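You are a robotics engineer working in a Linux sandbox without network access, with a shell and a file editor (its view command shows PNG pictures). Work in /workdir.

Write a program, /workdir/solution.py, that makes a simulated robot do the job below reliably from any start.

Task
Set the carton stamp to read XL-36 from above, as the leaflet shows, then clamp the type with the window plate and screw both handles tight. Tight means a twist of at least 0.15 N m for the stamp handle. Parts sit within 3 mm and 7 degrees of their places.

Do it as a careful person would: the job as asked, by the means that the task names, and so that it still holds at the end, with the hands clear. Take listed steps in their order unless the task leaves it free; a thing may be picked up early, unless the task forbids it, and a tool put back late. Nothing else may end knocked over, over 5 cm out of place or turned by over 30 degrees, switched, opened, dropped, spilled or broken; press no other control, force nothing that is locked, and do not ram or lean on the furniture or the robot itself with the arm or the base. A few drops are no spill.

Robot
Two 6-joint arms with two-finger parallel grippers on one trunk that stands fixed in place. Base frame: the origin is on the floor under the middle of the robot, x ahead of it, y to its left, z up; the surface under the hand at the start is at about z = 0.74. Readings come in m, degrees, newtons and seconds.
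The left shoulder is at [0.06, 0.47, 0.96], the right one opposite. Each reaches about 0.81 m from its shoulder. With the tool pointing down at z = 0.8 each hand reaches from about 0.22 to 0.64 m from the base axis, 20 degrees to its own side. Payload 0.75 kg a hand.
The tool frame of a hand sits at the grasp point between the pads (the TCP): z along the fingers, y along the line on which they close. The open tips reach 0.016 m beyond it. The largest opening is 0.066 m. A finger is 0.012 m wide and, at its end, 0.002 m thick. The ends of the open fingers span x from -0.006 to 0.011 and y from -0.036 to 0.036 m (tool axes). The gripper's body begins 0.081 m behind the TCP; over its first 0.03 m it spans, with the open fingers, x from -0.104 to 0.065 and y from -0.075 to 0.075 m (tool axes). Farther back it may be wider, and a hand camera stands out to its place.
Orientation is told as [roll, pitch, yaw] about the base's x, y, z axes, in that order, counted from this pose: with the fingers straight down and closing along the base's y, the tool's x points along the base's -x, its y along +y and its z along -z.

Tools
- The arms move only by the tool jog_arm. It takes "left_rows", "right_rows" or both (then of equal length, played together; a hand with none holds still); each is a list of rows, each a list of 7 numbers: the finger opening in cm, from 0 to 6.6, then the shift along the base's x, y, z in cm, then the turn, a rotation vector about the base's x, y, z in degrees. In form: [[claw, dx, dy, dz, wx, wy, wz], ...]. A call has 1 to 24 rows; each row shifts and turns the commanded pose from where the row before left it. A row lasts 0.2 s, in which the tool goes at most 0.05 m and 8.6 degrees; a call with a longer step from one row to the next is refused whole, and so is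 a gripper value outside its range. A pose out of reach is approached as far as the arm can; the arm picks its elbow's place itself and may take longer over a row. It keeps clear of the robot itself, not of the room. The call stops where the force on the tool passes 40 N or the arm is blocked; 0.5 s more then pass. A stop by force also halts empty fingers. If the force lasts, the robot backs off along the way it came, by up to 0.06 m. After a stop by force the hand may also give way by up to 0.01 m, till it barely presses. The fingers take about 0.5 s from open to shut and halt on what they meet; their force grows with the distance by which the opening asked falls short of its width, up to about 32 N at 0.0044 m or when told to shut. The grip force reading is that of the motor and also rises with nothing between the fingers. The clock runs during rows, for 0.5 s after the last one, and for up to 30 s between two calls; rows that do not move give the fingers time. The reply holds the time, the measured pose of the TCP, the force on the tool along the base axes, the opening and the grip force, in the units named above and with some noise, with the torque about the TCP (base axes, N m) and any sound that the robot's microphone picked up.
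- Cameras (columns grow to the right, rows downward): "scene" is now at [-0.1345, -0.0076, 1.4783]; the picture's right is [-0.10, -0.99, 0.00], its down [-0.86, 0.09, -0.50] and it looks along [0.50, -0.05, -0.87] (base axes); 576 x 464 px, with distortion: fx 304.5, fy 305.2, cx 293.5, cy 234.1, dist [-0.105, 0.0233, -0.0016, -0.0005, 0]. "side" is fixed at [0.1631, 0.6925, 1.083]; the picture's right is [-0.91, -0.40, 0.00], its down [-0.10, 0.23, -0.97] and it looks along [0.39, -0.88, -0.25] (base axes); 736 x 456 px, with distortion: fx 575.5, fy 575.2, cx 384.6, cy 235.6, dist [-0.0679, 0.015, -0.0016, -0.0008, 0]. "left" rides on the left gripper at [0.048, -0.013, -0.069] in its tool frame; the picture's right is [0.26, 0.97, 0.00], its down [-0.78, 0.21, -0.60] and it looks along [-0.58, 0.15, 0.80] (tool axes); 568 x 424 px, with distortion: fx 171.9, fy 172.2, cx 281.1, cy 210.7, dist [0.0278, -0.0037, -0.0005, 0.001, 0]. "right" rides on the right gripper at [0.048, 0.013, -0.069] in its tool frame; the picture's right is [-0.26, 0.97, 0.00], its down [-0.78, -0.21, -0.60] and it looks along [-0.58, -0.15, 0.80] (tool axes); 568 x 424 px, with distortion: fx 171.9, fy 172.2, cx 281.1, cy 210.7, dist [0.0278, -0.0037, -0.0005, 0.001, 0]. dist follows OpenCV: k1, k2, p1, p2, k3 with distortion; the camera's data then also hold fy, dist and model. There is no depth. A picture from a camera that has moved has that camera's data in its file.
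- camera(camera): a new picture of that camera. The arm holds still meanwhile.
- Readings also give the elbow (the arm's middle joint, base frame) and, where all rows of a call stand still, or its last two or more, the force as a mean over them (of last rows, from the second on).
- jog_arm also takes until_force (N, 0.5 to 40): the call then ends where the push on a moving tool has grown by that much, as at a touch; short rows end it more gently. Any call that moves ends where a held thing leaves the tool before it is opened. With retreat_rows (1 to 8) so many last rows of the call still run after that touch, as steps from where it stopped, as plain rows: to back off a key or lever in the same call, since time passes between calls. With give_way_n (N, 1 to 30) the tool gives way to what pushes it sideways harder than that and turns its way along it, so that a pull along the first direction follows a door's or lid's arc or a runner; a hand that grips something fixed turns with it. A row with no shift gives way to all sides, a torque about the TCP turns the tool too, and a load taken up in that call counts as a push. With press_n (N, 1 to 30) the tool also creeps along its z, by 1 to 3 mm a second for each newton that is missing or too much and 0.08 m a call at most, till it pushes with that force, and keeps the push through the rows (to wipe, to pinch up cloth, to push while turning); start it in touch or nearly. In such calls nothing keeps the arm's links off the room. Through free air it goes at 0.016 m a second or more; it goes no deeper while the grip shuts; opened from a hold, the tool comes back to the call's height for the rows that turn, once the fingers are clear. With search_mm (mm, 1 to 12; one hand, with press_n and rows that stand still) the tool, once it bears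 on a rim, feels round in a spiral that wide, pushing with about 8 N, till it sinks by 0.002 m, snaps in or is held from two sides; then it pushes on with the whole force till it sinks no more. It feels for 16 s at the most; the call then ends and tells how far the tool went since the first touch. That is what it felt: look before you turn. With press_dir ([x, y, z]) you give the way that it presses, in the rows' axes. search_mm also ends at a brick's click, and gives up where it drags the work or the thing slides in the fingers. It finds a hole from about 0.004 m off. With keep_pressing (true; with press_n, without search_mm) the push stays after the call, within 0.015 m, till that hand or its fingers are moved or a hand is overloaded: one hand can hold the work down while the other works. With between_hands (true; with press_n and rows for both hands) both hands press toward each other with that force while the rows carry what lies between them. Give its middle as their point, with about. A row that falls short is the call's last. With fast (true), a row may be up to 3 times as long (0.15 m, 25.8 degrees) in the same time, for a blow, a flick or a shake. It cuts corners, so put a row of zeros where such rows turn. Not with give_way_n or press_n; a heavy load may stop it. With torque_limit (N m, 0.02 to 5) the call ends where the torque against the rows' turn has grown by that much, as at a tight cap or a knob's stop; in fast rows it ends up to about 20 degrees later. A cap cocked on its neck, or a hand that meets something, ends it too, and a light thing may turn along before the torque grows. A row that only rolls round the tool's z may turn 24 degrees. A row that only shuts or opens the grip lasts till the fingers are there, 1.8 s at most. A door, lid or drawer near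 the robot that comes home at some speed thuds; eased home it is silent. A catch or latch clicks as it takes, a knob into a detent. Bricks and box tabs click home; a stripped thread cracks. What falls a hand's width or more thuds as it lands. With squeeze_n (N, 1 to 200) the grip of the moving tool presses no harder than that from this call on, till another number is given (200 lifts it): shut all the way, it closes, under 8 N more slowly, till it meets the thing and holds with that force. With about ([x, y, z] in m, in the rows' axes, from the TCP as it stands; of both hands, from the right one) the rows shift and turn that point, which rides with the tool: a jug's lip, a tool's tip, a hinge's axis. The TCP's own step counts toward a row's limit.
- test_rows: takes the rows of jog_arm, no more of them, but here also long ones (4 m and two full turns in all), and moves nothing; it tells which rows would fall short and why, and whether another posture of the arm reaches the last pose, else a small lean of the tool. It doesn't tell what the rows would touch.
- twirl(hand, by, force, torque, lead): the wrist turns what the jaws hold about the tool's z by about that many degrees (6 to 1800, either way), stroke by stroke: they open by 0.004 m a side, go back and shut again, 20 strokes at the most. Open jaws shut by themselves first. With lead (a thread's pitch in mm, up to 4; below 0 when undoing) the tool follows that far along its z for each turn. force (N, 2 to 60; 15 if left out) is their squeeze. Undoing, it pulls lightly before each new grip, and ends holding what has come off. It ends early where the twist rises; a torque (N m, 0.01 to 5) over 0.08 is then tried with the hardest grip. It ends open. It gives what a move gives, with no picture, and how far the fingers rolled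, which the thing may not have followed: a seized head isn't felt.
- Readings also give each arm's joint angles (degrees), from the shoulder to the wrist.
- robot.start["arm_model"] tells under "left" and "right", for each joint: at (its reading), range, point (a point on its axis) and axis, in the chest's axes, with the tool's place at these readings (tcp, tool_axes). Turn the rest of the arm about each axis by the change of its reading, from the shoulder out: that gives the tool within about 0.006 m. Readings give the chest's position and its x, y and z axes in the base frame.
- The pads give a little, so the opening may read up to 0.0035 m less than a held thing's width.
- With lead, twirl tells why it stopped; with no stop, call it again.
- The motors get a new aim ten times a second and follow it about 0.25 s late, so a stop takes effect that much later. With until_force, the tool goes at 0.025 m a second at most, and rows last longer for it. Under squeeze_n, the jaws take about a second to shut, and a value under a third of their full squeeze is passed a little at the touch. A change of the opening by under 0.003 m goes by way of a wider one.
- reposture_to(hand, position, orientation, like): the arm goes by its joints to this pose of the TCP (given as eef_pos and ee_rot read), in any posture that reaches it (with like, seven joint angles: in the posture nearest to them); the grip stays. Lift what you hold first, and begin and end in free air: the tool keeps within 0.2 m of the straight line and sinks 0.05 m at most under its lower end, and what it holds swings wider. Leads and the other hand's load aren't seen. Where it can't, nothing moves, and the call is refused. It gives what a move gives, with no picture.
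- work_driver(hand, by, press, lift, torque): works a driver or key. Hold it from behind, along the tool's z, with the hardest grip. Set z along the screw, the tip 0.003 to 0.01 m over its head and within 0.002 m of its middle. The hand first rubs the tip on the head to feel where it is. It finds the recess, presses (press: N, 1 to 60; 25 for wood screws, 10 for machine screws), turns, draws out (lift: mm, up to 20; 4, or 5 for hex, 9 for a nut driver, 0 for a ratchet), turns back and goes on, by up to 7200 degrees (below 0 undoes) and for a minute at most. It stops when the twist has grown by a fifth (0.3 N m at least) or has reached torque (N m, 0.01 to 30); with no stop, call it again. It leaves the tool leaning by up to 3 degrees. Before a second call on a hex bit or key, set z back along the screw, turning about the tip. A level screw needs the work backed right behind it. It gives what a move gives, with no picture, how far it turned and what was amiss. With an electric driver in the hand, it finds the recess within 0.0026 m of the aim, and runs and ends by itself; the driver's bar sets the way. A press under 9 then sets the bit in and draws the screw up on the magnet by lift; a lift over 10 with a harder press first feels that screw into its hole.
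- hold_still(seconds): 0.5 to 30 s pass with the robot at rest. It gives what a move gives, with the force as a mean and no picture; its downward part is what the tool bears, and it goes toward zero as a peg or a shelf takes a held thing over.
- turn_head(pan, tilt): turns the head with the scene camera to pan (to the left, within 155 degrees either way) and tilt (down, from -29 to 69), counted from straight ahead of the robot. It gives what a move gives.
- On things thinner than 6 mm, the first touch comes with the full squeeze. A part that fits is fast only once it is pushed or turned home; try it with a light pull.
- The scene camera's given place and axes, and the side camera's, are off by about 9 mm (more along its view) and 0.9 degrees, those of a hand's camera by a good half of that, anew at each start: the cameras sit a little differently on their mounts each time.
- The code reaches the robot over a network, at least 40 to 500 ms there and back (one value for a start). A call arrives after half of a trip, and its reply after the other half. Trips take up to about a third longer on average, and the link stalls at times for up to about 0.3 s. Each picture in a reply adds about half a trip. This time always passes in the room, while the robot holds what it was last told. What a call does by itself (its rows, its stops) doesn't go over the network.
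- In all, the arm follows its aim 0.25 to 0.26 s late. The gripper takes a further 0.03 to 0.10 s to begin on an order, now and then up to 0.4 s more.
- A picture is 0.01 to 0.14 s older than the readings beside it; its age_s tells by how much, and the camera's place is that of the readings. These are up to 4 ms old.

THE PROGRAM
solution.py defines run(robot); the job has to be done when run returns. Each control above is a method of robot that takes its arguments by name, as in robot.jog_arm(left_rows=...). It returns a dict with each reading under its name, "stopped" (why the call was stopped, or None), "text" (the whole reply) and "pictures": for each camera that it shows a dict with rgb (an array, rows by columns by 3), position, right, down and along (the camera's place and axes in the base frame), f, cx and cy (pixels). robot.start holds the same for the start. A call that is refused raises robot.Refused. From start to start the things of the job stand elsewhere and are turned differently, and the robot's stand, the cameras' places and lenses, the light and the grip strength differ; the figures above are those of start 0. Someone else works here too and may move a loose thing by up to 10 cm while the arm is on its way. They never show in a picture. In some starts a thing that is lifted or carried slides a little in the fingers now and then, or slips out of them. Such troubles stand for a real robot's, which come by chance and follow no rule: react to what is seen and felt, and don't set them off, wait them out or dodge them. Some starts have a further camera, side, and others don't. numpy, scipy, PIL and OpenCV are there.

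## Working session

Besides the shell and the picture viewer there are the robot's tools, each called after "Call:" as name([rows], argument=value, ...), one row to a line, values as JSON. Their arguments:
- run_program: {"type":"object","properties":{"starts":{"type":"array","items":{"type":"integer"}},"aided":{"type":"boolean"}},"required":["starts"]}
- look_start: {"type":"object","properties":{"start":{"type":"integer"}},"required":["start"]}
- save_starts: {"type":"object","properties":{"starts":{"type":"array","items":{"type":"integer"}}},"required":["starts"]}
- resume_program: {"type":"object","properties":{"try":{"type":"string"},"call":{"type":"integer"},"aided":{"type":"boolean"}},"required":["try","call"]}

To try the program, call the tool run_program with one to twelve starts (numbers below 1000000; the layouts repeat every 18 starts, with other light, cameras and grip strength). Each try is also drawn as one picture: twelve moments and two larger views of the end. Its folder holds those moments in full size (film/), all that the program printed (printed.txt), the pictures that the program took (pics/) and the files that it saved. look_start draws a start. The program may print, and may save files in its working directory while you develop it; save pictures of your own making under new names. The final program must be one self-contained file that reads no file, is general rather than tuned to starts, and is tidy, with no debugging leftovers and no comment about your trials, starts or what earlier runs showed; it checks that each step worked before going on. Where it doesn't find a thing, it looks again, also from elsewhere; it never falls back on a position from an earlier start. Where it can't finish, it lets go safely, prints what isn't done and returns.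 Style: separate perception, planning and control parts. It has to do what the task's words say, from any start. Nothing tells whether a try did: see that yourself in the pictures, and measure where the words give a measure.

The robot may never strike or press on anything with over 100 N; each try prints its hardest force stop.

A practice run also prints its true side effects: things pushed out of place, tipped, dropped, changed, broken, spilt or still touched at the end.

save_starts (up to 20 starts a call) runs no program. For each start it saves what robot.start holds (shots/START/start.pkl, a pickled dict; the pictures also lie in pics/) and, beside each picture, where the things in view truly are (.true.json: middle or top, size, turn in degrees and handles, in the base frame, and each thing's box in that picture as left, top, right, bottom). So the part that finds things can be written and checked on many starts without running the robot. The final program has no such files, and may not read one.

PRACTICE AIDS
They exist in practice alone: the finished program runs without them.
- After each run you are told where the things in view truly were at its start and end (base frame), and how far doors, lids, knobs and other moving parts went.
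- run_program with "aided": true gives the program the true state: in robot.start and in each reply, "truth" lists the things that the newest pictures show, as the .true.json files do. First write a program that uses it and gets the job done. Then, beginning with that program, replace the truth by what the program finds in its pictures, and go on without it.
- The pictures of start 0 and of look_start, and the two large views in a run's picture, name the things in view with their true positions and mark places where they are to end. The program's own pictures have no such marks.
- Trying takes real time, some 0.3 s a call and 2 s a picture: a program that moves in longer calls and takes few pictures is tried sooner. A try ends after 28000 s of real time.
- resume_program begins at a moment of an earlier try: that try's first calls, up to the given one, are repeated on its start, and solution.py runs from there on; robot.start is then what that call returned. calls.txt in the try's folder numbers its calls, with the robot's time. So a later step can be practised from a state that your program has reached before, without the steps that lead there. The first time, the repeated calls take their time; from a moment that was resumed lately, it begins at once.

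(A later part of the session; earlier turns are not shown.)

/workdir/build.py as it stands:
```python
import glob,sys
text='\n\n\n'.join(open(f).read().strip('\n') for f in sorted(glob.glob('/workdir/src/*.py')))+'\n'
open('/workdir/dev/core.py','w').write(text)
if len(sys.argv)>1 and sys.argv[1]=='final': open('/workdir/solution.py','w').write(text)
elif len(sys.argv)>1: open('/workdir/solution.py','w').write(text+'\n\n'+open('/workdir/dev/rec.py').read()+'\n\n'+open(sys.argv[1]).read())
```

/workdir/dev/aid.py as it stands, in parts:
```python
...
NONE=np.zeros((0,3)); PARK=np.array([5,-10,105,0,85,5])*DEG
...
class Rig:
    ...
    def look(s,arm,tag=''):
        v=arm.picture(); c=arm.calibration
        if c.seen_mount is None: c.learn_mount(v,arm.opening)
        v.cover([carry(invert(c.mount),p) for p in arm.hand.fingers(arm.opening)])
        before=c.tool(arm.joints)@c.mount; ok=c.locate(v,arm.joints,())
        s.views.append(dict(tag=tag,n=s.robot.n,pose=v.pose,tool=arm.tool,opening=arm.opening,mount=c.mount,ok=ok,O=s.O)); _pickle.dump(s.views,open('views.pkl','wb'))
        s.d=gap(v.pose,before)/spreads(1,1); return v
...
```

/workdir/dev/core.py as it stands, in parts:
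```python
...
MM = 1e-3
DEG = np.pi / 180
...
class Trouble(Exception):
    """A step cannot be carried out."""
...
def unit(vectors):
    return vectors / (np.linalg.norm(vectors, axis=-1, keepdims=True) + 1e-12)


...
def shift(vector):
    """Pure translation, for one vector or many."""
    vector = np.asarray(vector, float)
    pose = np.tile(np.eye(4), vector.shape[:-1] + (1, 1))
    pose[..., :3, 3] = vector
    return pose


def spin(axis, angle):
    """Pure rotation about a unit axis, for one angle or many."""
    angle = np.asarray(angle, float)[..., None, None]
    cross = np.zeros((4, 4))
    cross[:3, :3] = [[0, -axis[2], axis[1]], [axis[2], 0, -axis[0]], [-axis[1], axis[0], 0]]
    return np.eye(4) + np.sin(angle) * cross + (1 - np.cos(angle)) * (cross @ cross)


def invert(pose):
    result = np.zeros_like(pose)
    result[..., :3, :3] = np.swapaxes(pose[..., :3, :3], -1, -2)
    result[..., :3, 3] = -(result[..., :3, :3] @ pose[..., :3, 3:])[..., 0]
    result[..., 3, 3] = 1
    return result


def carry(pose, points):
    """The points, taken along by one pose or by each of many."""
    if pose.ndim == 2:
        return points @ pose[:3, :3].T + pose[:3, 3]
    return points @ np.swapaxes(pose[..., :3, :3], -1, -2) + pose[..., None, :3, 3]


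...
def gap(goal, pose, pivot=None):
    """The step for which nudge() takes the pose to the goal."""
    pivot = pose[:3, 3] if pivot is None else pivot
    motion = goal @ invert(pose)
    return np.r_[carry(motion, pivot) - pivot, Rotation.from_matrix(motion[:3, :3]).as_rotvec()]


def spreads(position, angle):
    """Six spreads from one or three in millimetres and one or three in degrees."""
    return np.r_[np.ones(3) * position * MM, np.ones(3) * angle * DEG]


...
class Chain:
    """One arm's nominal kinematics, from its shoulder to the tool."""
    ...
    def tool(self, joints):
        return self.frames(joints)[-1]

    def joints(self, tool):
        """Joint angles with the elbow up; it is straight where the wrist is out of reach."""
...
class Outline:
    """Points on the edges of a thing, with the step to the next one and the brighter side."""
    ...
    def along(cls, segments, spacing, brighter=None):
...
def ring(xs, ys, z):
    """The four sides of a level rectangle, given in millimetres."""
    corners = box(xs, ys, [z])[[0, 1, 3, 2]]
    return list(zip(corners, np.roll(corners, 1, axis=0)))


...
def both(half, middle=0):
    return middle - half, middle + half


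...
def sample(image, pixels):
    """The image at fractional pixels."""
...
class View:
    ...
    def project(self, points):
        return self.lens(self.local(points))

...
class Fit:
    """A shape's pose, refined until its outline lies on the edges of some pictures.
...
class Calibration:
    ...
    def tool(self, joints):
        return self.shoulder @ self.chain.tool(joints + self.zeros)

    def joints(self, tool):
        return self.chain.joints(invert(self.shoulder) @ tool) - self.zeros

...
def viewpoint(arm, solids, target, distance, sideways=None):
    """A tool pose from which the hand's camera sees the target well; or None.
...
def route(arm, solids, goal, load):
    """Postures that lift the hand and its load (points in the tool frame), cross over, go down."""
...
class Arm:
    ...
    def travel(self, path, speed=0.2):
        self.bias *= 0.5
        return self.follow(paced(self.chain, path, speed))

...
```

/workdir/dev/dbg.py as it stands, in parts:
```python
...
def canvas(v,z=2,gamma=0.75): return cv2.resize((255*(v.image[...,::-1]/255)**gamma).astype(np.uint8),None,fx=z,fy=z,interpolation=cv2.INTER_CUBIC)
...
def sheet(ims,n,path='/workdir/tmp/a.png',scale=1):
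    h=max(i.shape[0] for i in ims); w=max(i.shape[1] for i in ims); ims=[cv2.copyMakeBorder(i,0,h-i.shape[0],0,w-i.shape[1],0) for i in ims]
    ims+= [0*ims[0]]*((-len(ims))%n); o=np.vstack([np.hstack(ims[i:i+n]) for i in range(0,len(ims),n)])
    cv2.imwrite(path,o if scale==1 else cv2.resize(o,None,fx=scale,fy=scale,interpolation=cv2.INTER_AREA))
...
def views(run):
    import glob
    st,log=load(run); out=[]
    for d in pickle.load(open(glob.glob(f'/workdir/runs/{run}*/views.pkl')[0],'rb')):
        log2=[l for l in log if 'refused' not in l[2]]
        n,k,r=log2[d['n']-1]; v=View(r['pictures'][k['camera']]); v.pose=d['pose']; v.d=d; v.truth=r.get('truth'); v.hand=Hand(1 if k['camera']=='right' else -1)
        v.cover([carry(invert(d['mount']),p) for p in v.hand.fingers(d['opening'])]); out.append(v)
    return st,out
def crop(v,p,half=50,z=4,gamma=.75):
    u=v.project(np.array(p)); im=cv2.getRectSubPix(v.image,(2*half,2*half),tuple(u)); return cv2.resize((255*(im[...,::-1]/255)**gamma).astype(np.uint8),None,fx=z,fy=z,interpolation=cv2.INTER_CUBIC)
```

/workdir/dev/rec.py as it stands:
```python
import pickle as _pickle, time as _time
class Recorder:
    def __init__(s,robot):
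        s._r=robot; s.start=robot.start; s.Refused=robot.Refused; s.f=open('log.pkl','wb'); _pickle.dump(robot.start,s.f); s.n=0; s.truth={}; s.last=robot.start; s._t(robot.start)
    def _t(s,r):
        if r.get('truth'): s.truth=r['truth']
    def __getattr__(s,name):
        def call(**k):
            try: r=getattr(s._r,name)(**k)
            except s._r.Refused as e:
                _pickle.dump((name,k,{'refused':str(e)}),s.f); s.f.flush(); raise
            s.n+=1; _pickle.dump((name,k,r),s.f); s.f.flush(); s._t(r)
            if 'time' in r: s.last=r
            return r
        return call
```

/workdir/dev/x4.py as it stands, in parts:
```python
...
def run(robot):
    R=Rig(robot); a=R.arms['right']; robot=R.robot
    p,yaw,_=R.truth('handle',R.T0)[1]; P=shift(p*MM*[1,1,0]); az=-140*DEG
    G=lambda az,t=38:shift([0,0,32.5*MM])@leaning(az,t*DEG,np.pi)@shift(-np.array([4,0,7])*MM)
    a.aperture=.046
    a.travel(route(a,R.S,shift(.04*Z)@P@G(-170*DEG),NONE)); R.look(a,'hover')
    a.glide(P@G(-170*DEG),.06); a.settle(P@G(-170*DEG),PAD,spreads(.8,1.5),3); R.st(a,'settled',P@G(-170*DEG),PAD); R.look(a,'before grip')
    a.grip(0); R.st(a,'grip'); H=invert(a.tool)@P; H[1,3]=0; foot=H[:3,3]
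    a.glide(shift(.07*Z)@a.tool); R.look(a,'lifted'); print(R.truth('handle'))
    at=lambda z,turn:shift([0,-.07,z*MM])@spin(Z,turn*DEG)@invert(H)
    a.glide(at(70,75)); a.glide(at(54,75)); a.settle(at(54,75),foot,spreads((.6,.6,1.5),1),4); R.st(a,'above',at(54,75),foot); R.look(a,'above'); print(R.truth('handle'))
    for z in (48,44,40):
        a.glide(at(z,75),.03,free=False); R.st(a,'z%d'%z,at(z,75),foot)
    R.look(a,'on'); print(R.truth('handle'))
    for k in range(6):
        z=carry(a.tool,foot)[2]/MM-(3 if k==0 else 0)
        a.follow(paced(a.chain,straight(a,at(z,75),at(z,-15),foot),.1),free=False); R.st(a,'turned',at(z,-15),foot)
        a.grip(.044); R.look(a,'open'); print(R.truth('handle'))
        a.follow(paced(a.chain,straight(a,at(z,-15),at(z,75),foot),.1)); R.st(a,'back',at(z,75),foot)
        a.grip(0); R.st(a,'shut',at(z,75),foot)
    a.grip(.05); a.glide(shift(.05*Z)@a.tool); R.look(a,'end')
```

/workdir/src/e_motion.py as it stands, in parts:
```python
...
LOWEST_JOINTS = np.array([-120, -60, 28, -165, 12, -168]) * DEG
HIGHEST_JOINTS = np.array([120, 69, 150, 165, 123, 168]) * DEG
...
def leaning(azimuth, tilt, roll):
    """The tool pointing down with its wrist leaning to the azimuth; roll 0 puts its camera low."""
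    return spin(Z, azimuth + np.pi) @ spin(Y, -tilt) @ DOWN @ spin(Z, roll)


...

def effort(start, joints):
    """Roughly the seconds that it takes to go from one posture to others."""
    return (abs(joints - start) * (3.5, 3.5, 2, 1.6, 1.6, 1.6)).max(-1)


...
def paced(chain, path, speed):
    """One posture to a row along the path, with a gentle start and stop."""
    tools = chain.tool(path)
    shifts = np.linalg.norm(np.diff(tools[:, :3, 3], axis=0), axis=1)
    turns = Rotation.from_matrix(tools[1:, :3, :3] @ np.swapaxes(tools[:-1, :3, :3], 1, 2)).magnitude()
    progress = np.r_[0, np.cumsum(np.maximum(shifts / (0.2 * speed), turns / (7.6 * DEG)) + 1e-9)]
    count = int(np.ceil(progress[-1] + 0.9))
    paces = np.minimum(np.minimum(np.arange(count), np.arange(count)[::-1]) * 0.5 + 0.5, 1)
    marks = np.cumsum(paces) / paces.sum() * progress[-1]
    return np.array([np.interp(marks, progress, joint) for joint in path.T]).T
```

```bash
cd /workdir && python - <<'E'
s=open('src/e_motion.py').read()
s=s.replace('''    """One posture to a row along the path, with a gentle start and stop."""
''','''    """One posture to a row along the path, with a gentle start and stop."""
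    if not passable(path):
        raise Trouble("a move is out of the arm's reach")
''')
s=s.replace('''def effort(start''','''def passable(path):
    """Whether the postures keep near the joints' limits and follow each other without a leap."""
    beyond = np.maximum(LOWEST_JOINTS - path, path - HIGHEST_JOINTS)
    return (beyond < np.maximum(beyond[0], 0) + 6 * DEG).all() and (abs(np.diff(path, axis=0)) < 40 * DEG).all()


def effort(start''')
open('src/e_motion.py','w').write(s)
E
sed -i 's/leaning(az,t\*DEG,np.pi)/leaning(az,t*DEG,0)/' dev/x4.py && python build.py dev/x4.py && python - <<'E'
import sys; sys.path.insert(0,'/workdir/dev')
from dbg import *
ch=Chain(1); sh=shift([.06-.52,-.47+.02,.96-.751])
for az in range(-210,-60,15):
  print(az,[ (t,np.round(ch.joints(invert(sh)@shift([0,-.07,.075])@leaning(az*DEG,t*DEG,0)@shift(-np.array([4,0,7])*MM))/DEG)) for t in (38,50)])
E
```

```text
-210 [(38, array([ 51.,  55.,  53., -40.,  71.,  95.])), (50, array([ 55.,  57.,  55., -53.,  72., 104.]))]
-195 [(38, array([ 50.,  48.,  67., -43.,  56.,  87.])), (50, array([ 54.,  48.,  72., -60.,  55., 103.]))]
-180 [(38, array([ 49.,  43.,  77., -44.,  42.,  77.])), (50, array([ 51.,  42.,  84., -69.,  40., 102.]))]
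-165 [(38, array([ 46.,  39.,  84., -40.,  29.,  62.])), (50, array([ 48.,  38.,  93., -81.,  25., 103.]))]
-150 [(38, array([ 42.,  37.,  88., -23.,  19.,  31.])), (50, array([  43.,   36.,   97., -104.,   10.,  112.]))]
-135 [(38, array([ 38.,  37.,  88.,  14.,  18., -19.])), (50, array([  38.,   36.,   98.,  120.,    6., -125.]))]
-120 [(38, array([ 34.,  38.,  85.,  38.,  26., -55.])), (50, array([  33.,   38.,   94.,   86.,   21., -104.]))]
-105 [(38, array([ 31.,  41.,  79.,  44.,  38., -74.])), (50, array([  29.,   41.,   87.,   72.,   36., -102.]))]
-90 [(38, array([ 29.,  46.,  70.,  43.,  52., -85.])), (50, array([  26.,   47.,   76.,   62.,   51., -103.]))]
-75 [(38, array([ 28.,  53.,  57.,  41.,  66., -93.])), (50, array([  25.,   54.,   61.,   55.,   67., -104.]))]
```

Call:
run_program(starts=[0], aided=true)

```text
start 0: the program ran to its end; ended at 104 s after 62 calls; force stops 0; side effects: none; picture: runs/016_start0/film.png
truly, at the start (base frame, m): letter x type middle [0.446, 0.059, 0.767], turned 155.0 degrees; letter l type middle [0.637, 0.067, 0.767], turned -38.0 degrees; dash type middle [0.459, -0.103, 0.767], turned 97.0 degrees; figure three type middle [0.389, 0.217, 0.767], turned 41.0 degrees; figure six type middle [0.519, 0.259, 0.756], turned 48.0 degrees; window plate middle [0.64, -0.09, 0.763], turned -90.0 degrees; stamp handle middle [0.525, -0.284, 0.764], turned -86.0 degrees; stamp handle middle [0.493, -0.22, 0.775], turned 104.0 degrees; figure two type middle [0.455, 0.12, 0.767], turned -90.0 degrees; figure four type middle [0.535, 0.12, 0.767], turned -90.0 degrees; stamp frame middle [0.52, -0.02, 0.775], turned -90.0 degrees; letter m type middle [0.615, 0.12, 0.767], turned -90.0 degrees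; stamp board middle [0.54, -0.02, 0.75], turned -90.0 degrees
truly, at the end (base frame, m): letter x type middle [0.446, 0.059, 0.767], turned 155.0 degrees; letter l type middle [0.637, 0.067, 0.767], turned -38.0 degrees; dash type middle [0.459, -0.103, 0.767], turned 97.0 degrees; figure three type middle [0.389, 0.217, 0.767], turned 41.0 degrees; figure six type middle [0.519, 0.259, 0.756], turned 48.0 degrees; window plate middle [0.64, -0.09, 0.763], turned -90.0 degrees; stamp handle middle [0.525, -0.284, 0.764], turned -86.0 degrees; stamp handle middle [0.519, -0.09, 0.817], turned -6.0 degrees; stamp frame middle [0.52, -0.02, 0.775], turned -90.0 degrees; stamp board middle [0.54, -0.02, 0.75], turned -90.0 degrees; figure four type middle [0.535, 0.12, 0.767], turned -90.0 degrees; figure two type middle [0.455, 0.12, 0.767], turned -90.0 degrees; letter m type middle [0.615, 0.12, 0.767], turned -90.0 degrees; stamp leaflet middle [0.818, -0.02, 0.873], turned -91.0 degrees
, -0.17, -0.12] w30.4 31.4  
turned     n35 t55 p [ -0.55 -69.57  46.63] [-0.55  0.43  0.36  0.69  0.25 -1.04] F [-6.2, -8.2, -1.7] T [0.27, -0.26, 0.14] w30.4 32.0  
[(array([   5., -264.,   13.]), -86.0, 0), (array([ -1., -70.,  67.]), -2.0, 0)]
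back       n38 t60 p [ -0.3  -69.51  47.29] [-0.3   0.49  1.02  0.19  0.03 -0.09] F [-9.5, -5.1, 1.0] T [0.09, -0.15, -0.15] w44.3 0.0  
shut       n39 t61 p [ -0.36 -69.59  47.6 ] [-0.36  0.41  1.32 -0.16 -0.08  0.31] F [-8.8, -4.5, 1.3] T [0.07, -0.08, -0.04] w30.4 32.3  
turned     n40 t65 p [  0.03 -69.98  47.55] [ 0.03  0.02 -0.05  0.42 -0.05 -0.99] F [-7.6, -10.4, 0.0] T [0.42, -0.1, 0.19] w30.4 31.9  
[(array([   5., -264.,   13.]), -86.0, 0), (array([ -1., -70.,  67.]), -92.0, 0)]
back       n43 t70 p [  0.12 -70.54  46.95] [ 0.12 -0.54 -0.65 -0.13  0.01 -0.04] F [-8.6, -3.8, 0.4] T [-0.02, -0.2, -0.1] w44.3 0.0  
shut       n44 t71 p [ -0.55 -70.41  46.83] [-0.55 -0.41 -0.76 -0.13 -0.03  0.38] F [-9.7, -6.5, 0.5] T [0.12, -0.29, -0.17] w30.4 32.2  
turned     n45 t75 p [ -0.84 -69.84  46.83] [-0.84  0.16 -0.    0.51  0.05 -0.39] F [-7.4, -9.8, -1.1] T [0.23, -0.19, 0.17] w30.4 32.1  
[(array([   5., -264.,   13.]), -86.0, 0), (array([ -1., -70.,  67.]), 177.0, 0)]
back       n48 t80 p [  0.39 -70.07  48.46] [ 0.39 -0.07  1.63  0.12 -0.08  0.07] F [-10.4, -5.9, 1.8] T [0.09, -0.18, -0.11] w44.3 0.1  
shut       n49 t81 p [ -0.21 -69.83  48.05] [-0.21  0.17  1.22  0.01 -0.23  0.47] F [-1.7, -1.9, 4.1] T [-0.24, 0.09, 0.24] w30.4 31.9  
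turned     n50 t85 p [ -0.43 -69.47  47.83] [-0.43  0.53 -0.22  0.59 -0.07 -0.94] F [-9.2, -10.8, 0.9] T [0.44, -0.07, 0.18] w30.4 31.3  
[(array([   5., -264.,   13.]), -86.0, 0), (array([ -1., -70.,  66.]), 86.0, 0)]
back       n53 t90 p [ -0.65 -70.63  45.94] [-0.65 -0.63 -2.12 -0.13  0.22  0.11] F [-4.1, -3.3, 0.1] T [-0.08, 0.03, 0.11] w44.3 0.1  
shut       n54 t91 p [ -0.84 -70.29  45.93] [-0.84 -0.29 -2.12 -0.08  0.08  0.43] F [-4.0, -2.7, 1.7] T [-0.08, 0.03, 0.09] w30.4 31.8  
turned     n55 t95 p [ -0.28 -69.37  45.88] [-0.28  0.63 -0.05  0.74  0.   -0.87] F [-11.5, -12.8, 2.0] T [0.34, -0.16, 0.2] w30.4 32.3  
[(array([   5., -264.,   13.]), -86.0, 0), (array([ -1., -70.,  66.]), -5.0, 0)]
back       n58 t100 p [ -0.76 -69.21  45.96] [-0.76  0.79  0.03  0.08  0.14  0.12] F [-10.2, -4.6, 1.2] T [0.03, -0.21, -0.13] w44.3 0.1  
shut       n59 t101 p [ -0.61 -69.18  45.87] [-0.61  0.82 -0.06 -0.02  0.19 -0.13] F [-7.2, -5.6, 2.9] T [0.16, -0.07, -0.16] w30.4 31.7
```

```bash
cd /workdir && head -14 runs/016*/printed.txt | sed 's/array//g' | cut -c1-220
```

```text
settled    n15 t23 p [ -25.5  -199.35   30.92] [-0.32  0.33  0.79 -0.27  0.14  0.02] F [-4.4, -5.3, 2.4] T [-0.1, -0.06, 0.0] w45.9 0.0  
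grip       n17 t24 p [ -27.29 -199.79   41.8 ]  F [-3.6, -3.6, 2.0] T [0.13, 0.01, 0.09] w30.4 32.1  
[(([   5., -264.,   13.]), -86.0, 0), (([ -26., -201.,   94.]), 104.0, 0)]
above      n24 t35 p [ -0.39 -69.9   52.9 ] [-0.39  0.1  -1.1   0.76  0.28 -0.  ] F [0.3, 0.3, 0.1] T [-0.1, -0.22, -0.06] w30.4 32.3  
[(([   5., -264.,   13.]), -86.0, 0), (([  0., -69.,  78.]), 179.0, 1)]
z48        n26 t37 p [  3.11 -70.64  50.77] [ 3.11 -0.64  2.77  0.26 -0.54  0.14] F [1.0, 0.5, 1.2] T [-0.16, 0.09, 0.18] w30.4 31.9  
z44        n27 t39 p [  1.75 -70.58  47.62] [ 1.75 -0.58  3.62  0.57 -0.22 -0.26] F [-1.0, -0.2, 3.1] T [-0.01, 0.01, -0.02] w30.4 31.9  
z40        n28 t41 p [  2.01 -70.16  47.63] [ 2.01 -0.16  7.63  0.61 -0.15 -0.41] F [-10.2, -7.6, 6.0] T [-0.02, 0.11, -0.09] w30.4 31.7  
[(([   5., -264.,   13.]), -86.0, 0), (([  2., -69.,  73.]), 178.0, 1)]
turned     n30 t45 p [ -0.18 -69.82  46.33] [-0.18  0.18  1.31 -0.15  0.2  -0.  ] F [-3.4, -3.7, 2.1] T [-0.19, 0.09, -0.14] w30.4 32.1  
[(([   5., -264.,   13.]), -86.0, 0), (([  0., -70.,  67.]), 89.0, 0)]
back       n33 t50 p [  0.11 -69.95  46.17] [ 0.11  0.05  1.15  0.16 -0.44  0.31] F [-9.3, -4.5, 1.5] T [-0.1, -0.18, -0.13] w44.3 0.0  
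shut       n34 t51 p [  0.14 -69.79  46.27] [ 0.14  0.21  1.25  0.24 -0.34  0.31] F [-10.3, -5.0, 1.4] T [-0.03, -0.17, -0.12] w30.4 31.4  
turned     n35 t55 p [ -0.55 -69.57  46.63] [-0.55  0.43  0.36  0.69  0.25 -1.04] F [-6.2, -8.2, -1.7] T [0.27, -0.26, 0.14] w30.4 32.0  
```

```bash
cd /workdir
python - <<'E'
import sys; sys.path.insert(0,'dev')
from dbg import *
st,V=views('016'); print([(i,v.d['tag'],v.d['ok']) for i,v in enumerate(V)])
sheet([canvas(V[i],1) for i in (4,7,9,15)],2)
E
```

```text
[(0, '', True), (1, '', True), (2, '', True), (3, '', True), (4, 'hover', True), (5, 'before grip', True), (6, 'lifted', True), (7, 'above', True), (8, 'on', True), (9, 'open', True), (10, 'open', True), (11, 'open', True), (12, 'open', True), (13, 'open', True), (14, 'open', True), (15, 'end', True)]
```

View /workdir/tmp/a.png

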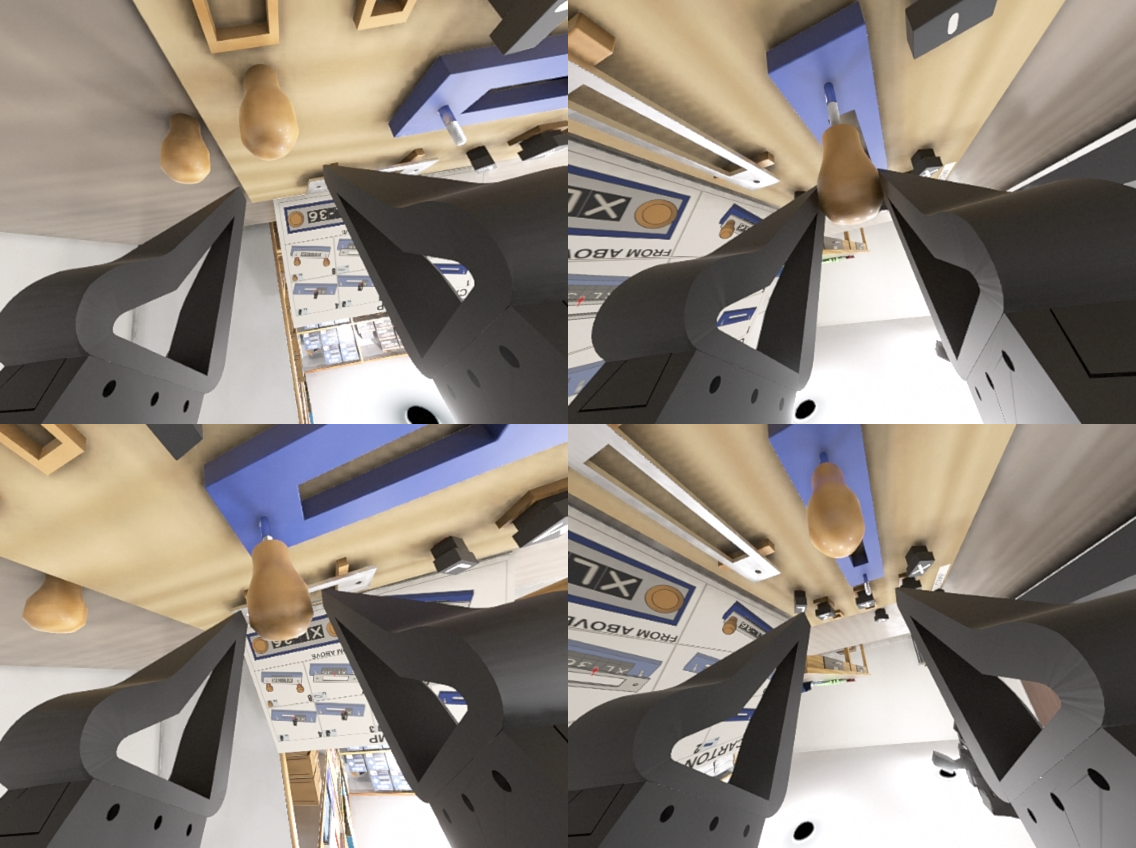

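```bash
cd /workdir && cat > dev/x5.py <<'E'
exec(open('/workdir/dev/aid.py').read())
def run(robot):
    R=Rig(robot,()); robot=R.robot; T={}
    for t in R.T0: T[(t['name'],tuple(t['centre']))]=t
    things=[t for t in T.values() if not any(k in t['name'] for k in('two','four',' m ','board','frame','leaflet'))]
    rng=np.random.default_rng(1); bad=0
    for nm,sg in (('left',1),('right',-1)):
        a=R.arms[nm]
        for tgt,d,side in (((-.03,.08*sg,0),.27,None),((-.06,.16*sg,0),.2,X*-1),((0,.03*sg,0),.19,None)):
            a.travel(route(a,R.S,viewpoint(a,R.S,np.array(tgt),d,side),NONE),.25); R.look(a,'cal'); bad+=not R.views[-1]['ok']
        for t in things:
            if (t['centre'][1]>0.02)!=(sg>0): continue
            p=np.array(t['centre'])-R.O+rng.normal(0,.004,3)*[1,1,0]
            a.travel(route(a,R.S,viewpoint(a,R.S,p,.13),NONE),.25); R.look(a,t['name']); R.views[-1]['thing']=t; bad+=not R.views[-1]['ok']
            if abs(R.d[:3]).max()>1.5 or not R.views[-1]['ok']: print(nm,t['name'],R.views[-1]['ok'],R.d)
        _pickle.dump(R.views,open('views.pkl','wb'))
        a.travel(route(a,R.S,a.calibration.tool(PARK),NONE),.25)
    print('bad',bad,len(things))
E
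python build.py dev/x5.py
```

```text
(no output)
```

Call:
run_program(starts=[18,19,21,23,25,26], aided=true)

```text
start 18: the program ran to its end; ended at 63 s after 34 calls; force stops 0; side effects: none; picture: runs/017_start18/film.png
truly, at the start (base frame, m): letter x type middle [0.446, 0.059, 0.767], turned 155.0 degrees; letter l type middle [0.637, 0.067, 0.767], turned -38.0 degrees; dash type middle [0.459, -0.103, 0.767], turned 97.0 degrees; figure three type middle [0.389, 0.217, 0.767], turned 41.0 degrees; figure six type middle [0.519, 0.259, 0.756], turned 48.0 degrees; window plate middle [0.64, -0.09, 0.763], turned -90.0 degrees; stamp handle middle [0.525, -0.284, 0.764], turned -86.0 degrees; stamp handle middle [0.493, -0.22, 0.775], turned 104.0 degrees; figure two type middle [0.455, 0.12, 0.767], turned -90.0 degrees; figure four type middle [0.535, 0.12, 0.767], turned -90.0 degrees; stamp frame middle [0.52, -0.02, 0.775], turned -90.0 degrees; stamp board middle [0.54, -0.02, 0.75], turned -90.0 degrees; letter m type middle [0.615, 0.12, 0.767], turned -90.0 degrees
truly, at the end (base frame, m): letter x type middle [0.446, 0.059, 0.767], turned 155.0 degrees; letter l type middle [0.637, 0.067, 0.767], turned -38.0 degrees; dash type middle [0.459, -0.103, 0.767], turned 97.0 degrees; figure three type middle [0.389, 0.217, 0.767], turned 41.0 degrees; figure six type middle [0.519, 0.259, 0.756], turned 48.0 degrees; window plate middle [0.64, -0.09, 0.763], turned -90.0 degrees; stamp handle middle [0.525, -0.284, 0.764], turned -86.0 degrees; stamp handle middle [0.493, -0.22, 0.775], turned 104.0 degrees; figure two type middle [0.455, 0.12, 0.767], turned -90.0 degrees
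left figure three type True [-1.51  0.85  0.45  0.01 -0.05 -0.02]
right dash type True [-0.19 -0.27 -2.36  0.02  0.08  0.32]
right window plate False [0. 0. 0. 0. 0. 0.]
right stamp handle False [0. 0. 0. 0. 0. 0.]
right stamp handle True [ 1.47 -0.2   2.21 -0.19 -0.1  -0.19]
bad 3 8

start 19: the program ran to its end; ended at 62 s after 34 calls; force stops 0; side effects: none; picture: runs/017_start19/film.png
truly, at the start (base frame, m): letter x type middle [0.4, -0.032, 0.767], turned 131.0 degrees; letter l type middle [0.647, 0.207, 0.756], turned -127.0 degrees; dash type middle [0.389, -0.121, 0.767], turned -47.0 degrees; figure three type middle [0.46, 0.225, 0.756], turned -32.0 degrees; figure six type middle [0.409, 0.173, 0.767], turned 100.0 degrees; window plate middle [0.64, -0.14, 0.763], turned -90.0 degrees; stamp handle middle [0.577, -0.222, 0.775], turned 111.0 degrees; stamp handle middle [0.292, -0.239, 0.755], turned -16.0 degrees; figure two type middle [0.455, 0.07, 0.767], turned -90.0 degrees; figure four type middle [0.535, 0.07, 0.767], turned -90.0 degrees; stamp frame middle [0.52, -0.07, 0.775], turned -90.0 degrees; stamp board middle [0.54, -0.07, 0.75], turned -90.0 degrees; letter m type middle [0.615, 0.07, 0.767], turned -90.0 degrees
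truly, at the end (base frame, m): letter x type middle [0.4, -0.032, 0.767], turned 131.0 degrees; letter l type middle [0.647, 0.207, 0.756], turned -127.0 degrees; dash type middle [0.389, -0.121, 0.767], turned -47.0 degrees; figure three type middle [0.46, 0.225, 0.756], turned -32.0 degrees; figure six type middle [0.409, 0.173, 0.767], turned 100.0 degrees; window plate middle [0.64, -0.14, 0.763], turned -90.0 degrees; stamp handle middle [0.577, -0.222, 0.775], turned 111.0 degrees; stamp handle middle [0.292, -0.239, 0.755], turned -16.0 degrees
left letter l type False [-0. -0.  0.  0.  0.  0.]
left figure three type False [-0.  0. -0.  0.  0.  0.]
left figure six type True [ 1.37 -0.8   2.22 -0.05 -0.02 -0.05]
right letter x type True [-1.82 -0.9  -0.39 -0.22 -0.25  0.  ]
bad 3 8

start 21: the program ran to its end; ended at 64 s after 34 calls; force stops 0; side effects: none; picture: runs/017_start21/film.png
truly, at the start (base frame, m): letter x type middle [0.573, -0.419, 0.756], turned 123.0 degrees; letter l type middle [0.389, -0.074, 0.767], turned -51.0 degrees; dash type middle [0.444, -0.289, 0.767], turned -84.0 degrees; figure three type middle [0.677, -0.064, 0.767], turned 77.0 degrees; figure six type middle [0.469, 0.154, 0.756], turned 143.0 degrees; window plate middle [0.64, -0.19, 0.763], turned -90.0 degrees; stamp handle middle [0.393, -0.323, 0.775], turned -4.0 degrees; stamp handle middle [0.408, -0.481, 0.755], turned -32.0 degrees; figure two type middle [0.455, 0.02, 0.767], turned -90.0 degrees; figure four type middle [0.535, 0.02, 0.767], turned -90.0 degrees; stamp frame middle [0.52, -0.12, 0.775], turned -90.0 degrees; stamp board middle [0.54, -0.12, 0.75], turned -90.0 degrees; letter m type middle [0.615, 0.02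, 0.767], turned -90.0 degrees
truly, at the end (base frame, m): letter x type middle [0.573, -0.419, 0.756], turned 123.0 degrees; letter l type middle [0.389, -0.074, 0.767], turned -51.0 degrees; dash type middle [0.444, -0.289, 0.767], turned -84.0 degrees; figure three type middle [0.677, -0.064, 0.767], turned 77.0 degrees; figure six type middle [0.469, 0.154, 0.756], turned 143.0 degrees; window plate middle [0.64, -0.19, 0.763], turned -90.0 degrees; stamp handle middle [0.393, -0.323, 0.775], turned -4.0 degrees; stamp handle middle [0.408, -0.481, 0.755], turned -32.0 degrees
left figure six type True [-0.5  -0.88 -1.55 -0.14 -0.01 -0.32]
right letter x type False [-0. -0.  0.  0.  0.  0.]
right letter l type False [ 0.  0. -0.  0.  0.  0.]
right dash type True [ 0.18 -1.27 -4.01  0.17  0.24  0.39]
right figure three type False [ 0.  0. -0.  0.  0.  0.]
right window plate True [-0.24 -2.49  0.85  0.35 -0.3   0.25]
bad 4 8

start 23: the program ran to its end; ended at 61 s after 34 calls; force stops 0; side effects: none; picture: runs/017_start23/film.png
truly, at the start (base frame, m): letter x type middle [0.427, -0.112, 0.767], turned -63.0 degrees; letter l type middle [0.47, 0.242, 0.756], turned -50.0 degrees; dash type middle [0.467, -0.316, 0.746], turned 37.0 degrees; figure three type middle [0.397, 0.138, 0.767], turned -105.0 degrees; figure six type middle [0.41, 0.058, 0.767], turned 68.0 degrees; window plate middle [0.64, -0.09, 0.763], turned -90.0 degrees; stamp handle middle [0.539, -0.255, 0.775], turned 134.0 degrees; stamp handle middle [0.365, -0.121, 0.764], turned 25.0 degrees; figure two type middle [0.455, 0.12, 0.767], turned -90.0 degrees; stamp frame middle [0.52, -0.02, 0.775], turned -90.0 degrees; figure four type middle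 [0.535, 0.12, 0.767], turned -90.0 degrees; stamp board middle [0.54, -0.02, 0.75], turned -90.0 degrees; letter m type middle [0.615, 0.12, 0.767], turned -90.0 degrees
truly, at the end (base frame, m): letter x type middle [0.427, -0.112, 0.767], turned -63.0 degrees; letter l type middle [0.47, 0.242, 0.756], turned -50.0 degrees; dash type middle [0.467, -0.316, 0.746], turned 37.0 degrees; figure three type middle [0.397, 0.138, 0.767], turned -105.0 degrees; figure six type middle [0.41, 0.058, 0.767], turned 68.0 degrees; window plate middle [0.64, -0.09, 0.763], turned -90.0 degrees; stamp handle middle [0.539, -0.255, 0.775], turned 134.0 degrees; stamp handle middle [0.365, -0.121, 0.764], turned 25.0 degrees; figure two type middle [0.455, 0.12, 0.767], turned -90.0 degrees
left letter l type True [-1.04  1.6   0.58  0.34 -0.99 -0.42]
left figure three type False [ 0. -0.  0.  0.  0.  0.]
left figure six type True [-0.59 -2.11 -0.85 -0.69 -0.83  0.72]
right letter x type True [ 0.17  1.5   2.01  0.2  -0.03  0.19]
right dash type False [0. 0. 0. 0. 0. 0.]
right window plate True [-1.63 -1.31  1.65  0.02 -0.02  0.08]
right stamp handle False [ 0. -0.  0.  0.  0.  0.]
bad 5 8

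start 25: the program ran to its end; ended at 65 s after 34 calls; force stops 0; side effects: none; picture: runs/017_start25/film.png
truly, at the start (base frame, m): letter x type middle [0.587, -0.139, 0.767], turned -35.0 degrees; letter l type middle [0.356, -0.084, 0.756], turned -123.0 degrees; dash type middle [0.623, -0.356, 0.746], turned -9.0 degrees; figure three type middle [0.486, 0.226, 0.756], turned 115.0 degrees; figure six type middle [0.386, 0.042, 0.767], turned -141.0 degrees; window plate middle [0.64, -0.14, 0.763], turned -90.0 degrees; stamp handle middle [0.419, -0.17, 0.775], turned 161.0 degrees; stamp handle middle [0.254, -0.329, 0.755], turned 109.0 degrees; figure two type middle [0.455, 0.07, 0.767], turned -90.0 degrees; figure four type middle [0.535, 0.07, 0.767], turned -90.0 degrees; stamp frame middle [0.52, -0.07, 0.775], turned -90.0 degrees; stamp board middle [0.54, -0.07, 0.75], turned -90.0 degrees; letter m type middle [0.615, 0.07, 0.767], turned -90.0 degrees
truly, at the end (base frame, m): letter x type middle [0.587, -0.139, 0.767], turned -35.0 degrees; letter l type middle [0.356, -0.084, 0.756], turned -123.0 degrees; dash type middle [0.623, -0.356, 0.746], turned -9.0 degrees; figure three type middle [0.486, 0.226, 0.756], turned 115.0 degrees; figure six type middle [0.386, 0.042, 0.767], turned -141.0 degrees; window plate middle [0.64, -0.14, 0.763], turned -90.0 degrees; stamp handle middle [0.419, -0.17, 0.775], turned 161.0 degrees; stamp handle middle [0.254, -0.329, 0.755], turned 109.0 degrees
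bad 0 8

start 26: the program ran to its end; ended at 80 s after 34 calls; force stops 0; side effects: none; picture: runs/017_start26/film.png
truly, at the start (base frame, m): letter x type middle [0.345, -0.116, 0.754], turned -109.0 degrees; letter l type middle [0.647, 0.268, 0.749], turned 173.0 degrees; dash type middle [0.394, -0.217, 0.767], turned 135.0 degrees; figure three type middle [0.666, 0.04, 0.767], turned 170.0 degrees; figure six type middle [0.576, 0.198, 0.767], turned 120.0 degrees; window plate middle [0.64, -0.09, 0.763], turned -90.0 degrees; stamp handle middle [0.429, 0.01, 0.775], turned -40.0 degrees; stamp handle middle [0.44, -0.286, 0.764], turned 55.0 degrees; figure two type middle [0.455, 0.12, 0.767], turned -90.0 degrees; figure four type middle [0.535, 0.12, 0.767], turned -90.0 degrees; letter m type middle [0.615, 0.12, 0.767], turned -90.0 degrees; stamp frame middle [0.52, -0.02, 0.775], turned -90.0 degrees; stamp board middle [0.54, -0.02, 0.75], turned -90.0 degrees
truly, at the end (base frame, m): letter x type middle [0.345, -0.116, 0.754], turned -109.0 degrees; letter l type middle [0.647, 0.268, 0.749], turned 173.0 degrees; dash type middle [0.394, -0.217, 0.767], turned 135.0 degrees; figure three type middle [0.666, 0.04, 0.767], turned 170.0 degrees; figure six type middle [0.576, 0.198, 0.767], turned 120.0 degrees; window plate middle [0.64, -0.09, 0.763], turned -90.0 degrees; stamp handle middle [0.429, 0.01, 0.775], turned -40.0 degrees; stamp handle middle [0.44, -0.286, 0.764], turned 55.0 degrees; figure two type middle [0.455, 0.12, 0.767], turned -90.0 degrees
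left letter l type False [ 0. -0.  0.  0.  0.  0.]
left figure three type False [ 0. -0.  0.  0.  0.  0.]
left figure six type False [0. 0. 0. 0. 0. 0.]
bad 4 8
```

```bash
cd /workdir && cat > tmp/c1.py <<'E'
import sys; sys.path.insert(0,'dev')
from dbg import *
ims=[]
for s in (18,19,21,23,25,26):
    st,V=views(f'017_start{s}')
    for v in V:
        if 'thing' in v.d and 'plate' not in v.d['tag']: ims.append(crop(v,np.array(v.d['thing']['centre'])-v.d['O'],45,2))
sheet(ims,7)
E
python tmp/c1.py
```

```text
(no output)
```

View /workdir/tmp/a.png

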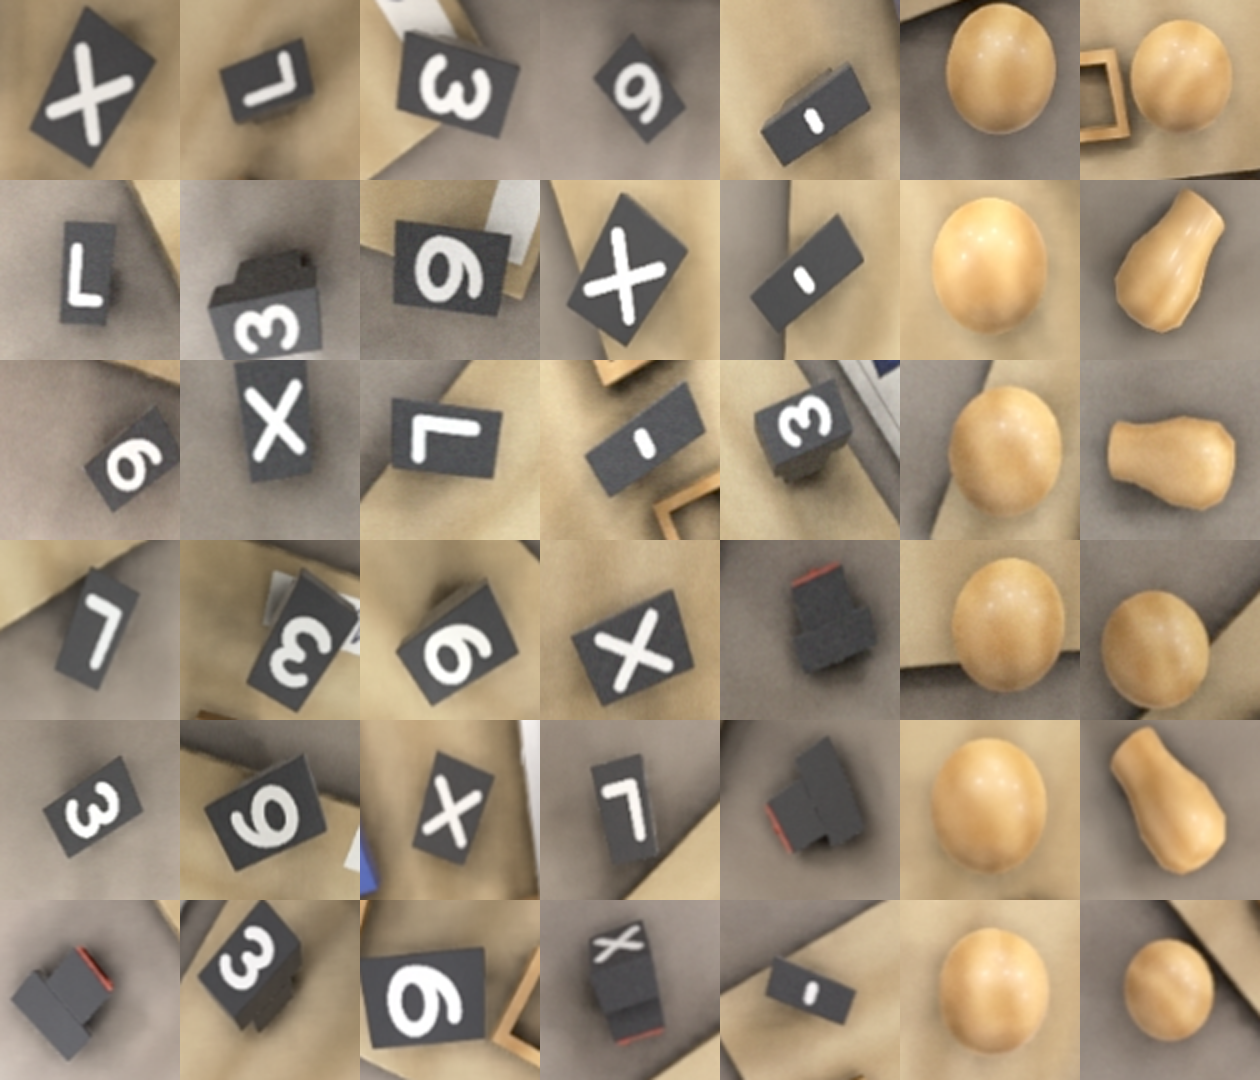

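```bash
cd /workdir && cat > tmp/c2.py <<'E'
import sys; sys.path.insert(0,'dev')
from dbg import *
W={'letter x':22,'letter l':18,'dash':12.7,'figure three':18.9,'figure six':20.3}
class Top:
    solids=()
    def __init__(s,w):
        segs=ring(both(w/2),both(16),32); s.o=Outline.along(segs,1.5*MM,[unit((a+b)/2*[1,1,0]) for a,b in segs])
    def outline(s,e): return s.o
acc={k:[] for k in W}; g=np.moveaxis(np.mgrid[18:-18:-.125,-13:13:.125],0,-1)[...,::-1]+[.0625,-.0625]; G=np.dstack([g,0*g[...,:1]+32])*MM
for s in (18,19,21,23,25,26):
    st,V=views(f'017_start{s}')
    for v in V:
        t=v.d.get('thing')
        if t and t['name'][:-5] in W and t['tilt']==0:
            k=t['name'][:-5]; P=shift(np.array(t['centre'])-v.d['O']-.016*Z)@spin(Z,t['yaw']*DEG)
            f=Fit(Top(W[k]),P,[v],spreads((3,3,2),(.5,.5,2)),(5,3,2,1.5))
            print(s,k,v.d['ok'],'share %.2f'%f.share,gap(f.pose,P)/spreads(1,1))
            im=sample(v.image.mean(-1),v.project(carry(f.pose,G))); lo,hi=np.percentile(im[40:-40,60:-60],(20,99.5))
            if f.share>.7: acc[k].append(np.clip((im-lo)/(hi-lo),0,1))
pickle.dump((g,acc),open('tmp/glyphs.pkl','wb'))
ims=[]
for k in W:
    im=cv2.cvtColor((np.mean(acc[k],0)*255).astype(np.uint8),cv2.COLOR_GRAY2BGR)
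    for m in range(-15,16,5):
        cv2.line(im,(0,144+8*m),(207,144+8*m),(0,160,0) if m else (0,0,255),1); cv2.line(im,(104+8*m,0),(104+8*m,287),(0,160,0) if m else (0,0,255),1)
    ims.append(im)
sheet(ims,5)
E
python tmp/c2.py
```

```text
18 letter x True share 0.99 [-0.17  0.04 -1.28  0.01 -0.02  0.08]
18 letter l True share 0.83 [ 0.24  0.3  -1.26 -0.    0.02  0.75]
18 figure three True share 0.39 [-1.68  1.99 -1.44 -0.02 -0.02  0.09]
18 figure six True share 0.86 [-4.47 -0.38 -2.03 -0.   -0.08 -0.29]
18 dash True share 0.23 [-1.52 -0.88 -1.68  0.03 -0.05  0.09]
19 letter l False share 0.52 [-0.04  0.59 -0.44 -0.01  0.01  0.29]
19 figure three False share 0.42 [ 0.7   1.32  0.66 -0.01  0.01  0.16]
19 figure six True share 1.00 [-0.03 -0.04 -0.72  0.    0.02 -0.02]
19 letter x True share 0.92 [-0.31 -0.13 -0.67 -0.04  0.05  0.18]
19 dash True share 0.99 [-0.03  0.18  0.71  0.03 -0.12  0.14]
21 figure six True share 0.06 [ 0.84  1.04  0.12 -0.01  0.01 -0.01]
21 letter x False share 0.32 [ 0.38 -1.79  0.32  0.02  0.01 -0.42]
21 letter l False share 0.59 [-1.82 -0.48 -3.22 -0.   -0.04 -0.12]
21 dash True share 0.59 [ 0.66  0.01 -0.86  0.    0.04 -0.4 ]
21 figure three False share 0.31 [-2.45  1.56 -0.2  -0.02 -0.05  0.45]
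23 letter l True share 0.75 [-0.27  0.65  4.32  0.01  0.01  0.06]
23 figure three False share 0.16 [-1.37  2.67 -0.12 -0.03 -0.02 -0.21]
23 figure six True share 0.47 [-0.33  1.68 -0.09 -0.02 -0.02  0.3 ]
23 letter x True share 0.38 [-0.45 -0.47 -0.75  0.01 -0.01 -0.2 ]
25 figure three True share 1.00 [-1.05 -0.13 -0.92  0.   -0.01 -0.34]
25 figure six True share 1.00 [-0.4   0.29 -0.15  0.09  0.   -0.18]
25 letter x True share 1.00 [ 0.15 -0.34 -1.11  0.    0.    0.24]
25 letter l True share 0.77 [-0.11 -0.63 -0.93  0.02 -0.02 -0.63]
26 figure three False share 0.36 [ 0.2   2.85  1.6  -0.09  0.01  0.01]
26 figure six False share 0.48 [-0.91  1.46  1.22 -0.01 -0.03  0.83]
26 dash True share 1.00 [-0.02 -0.01 -0.18 -0.02 -0.    0.8 ]
```

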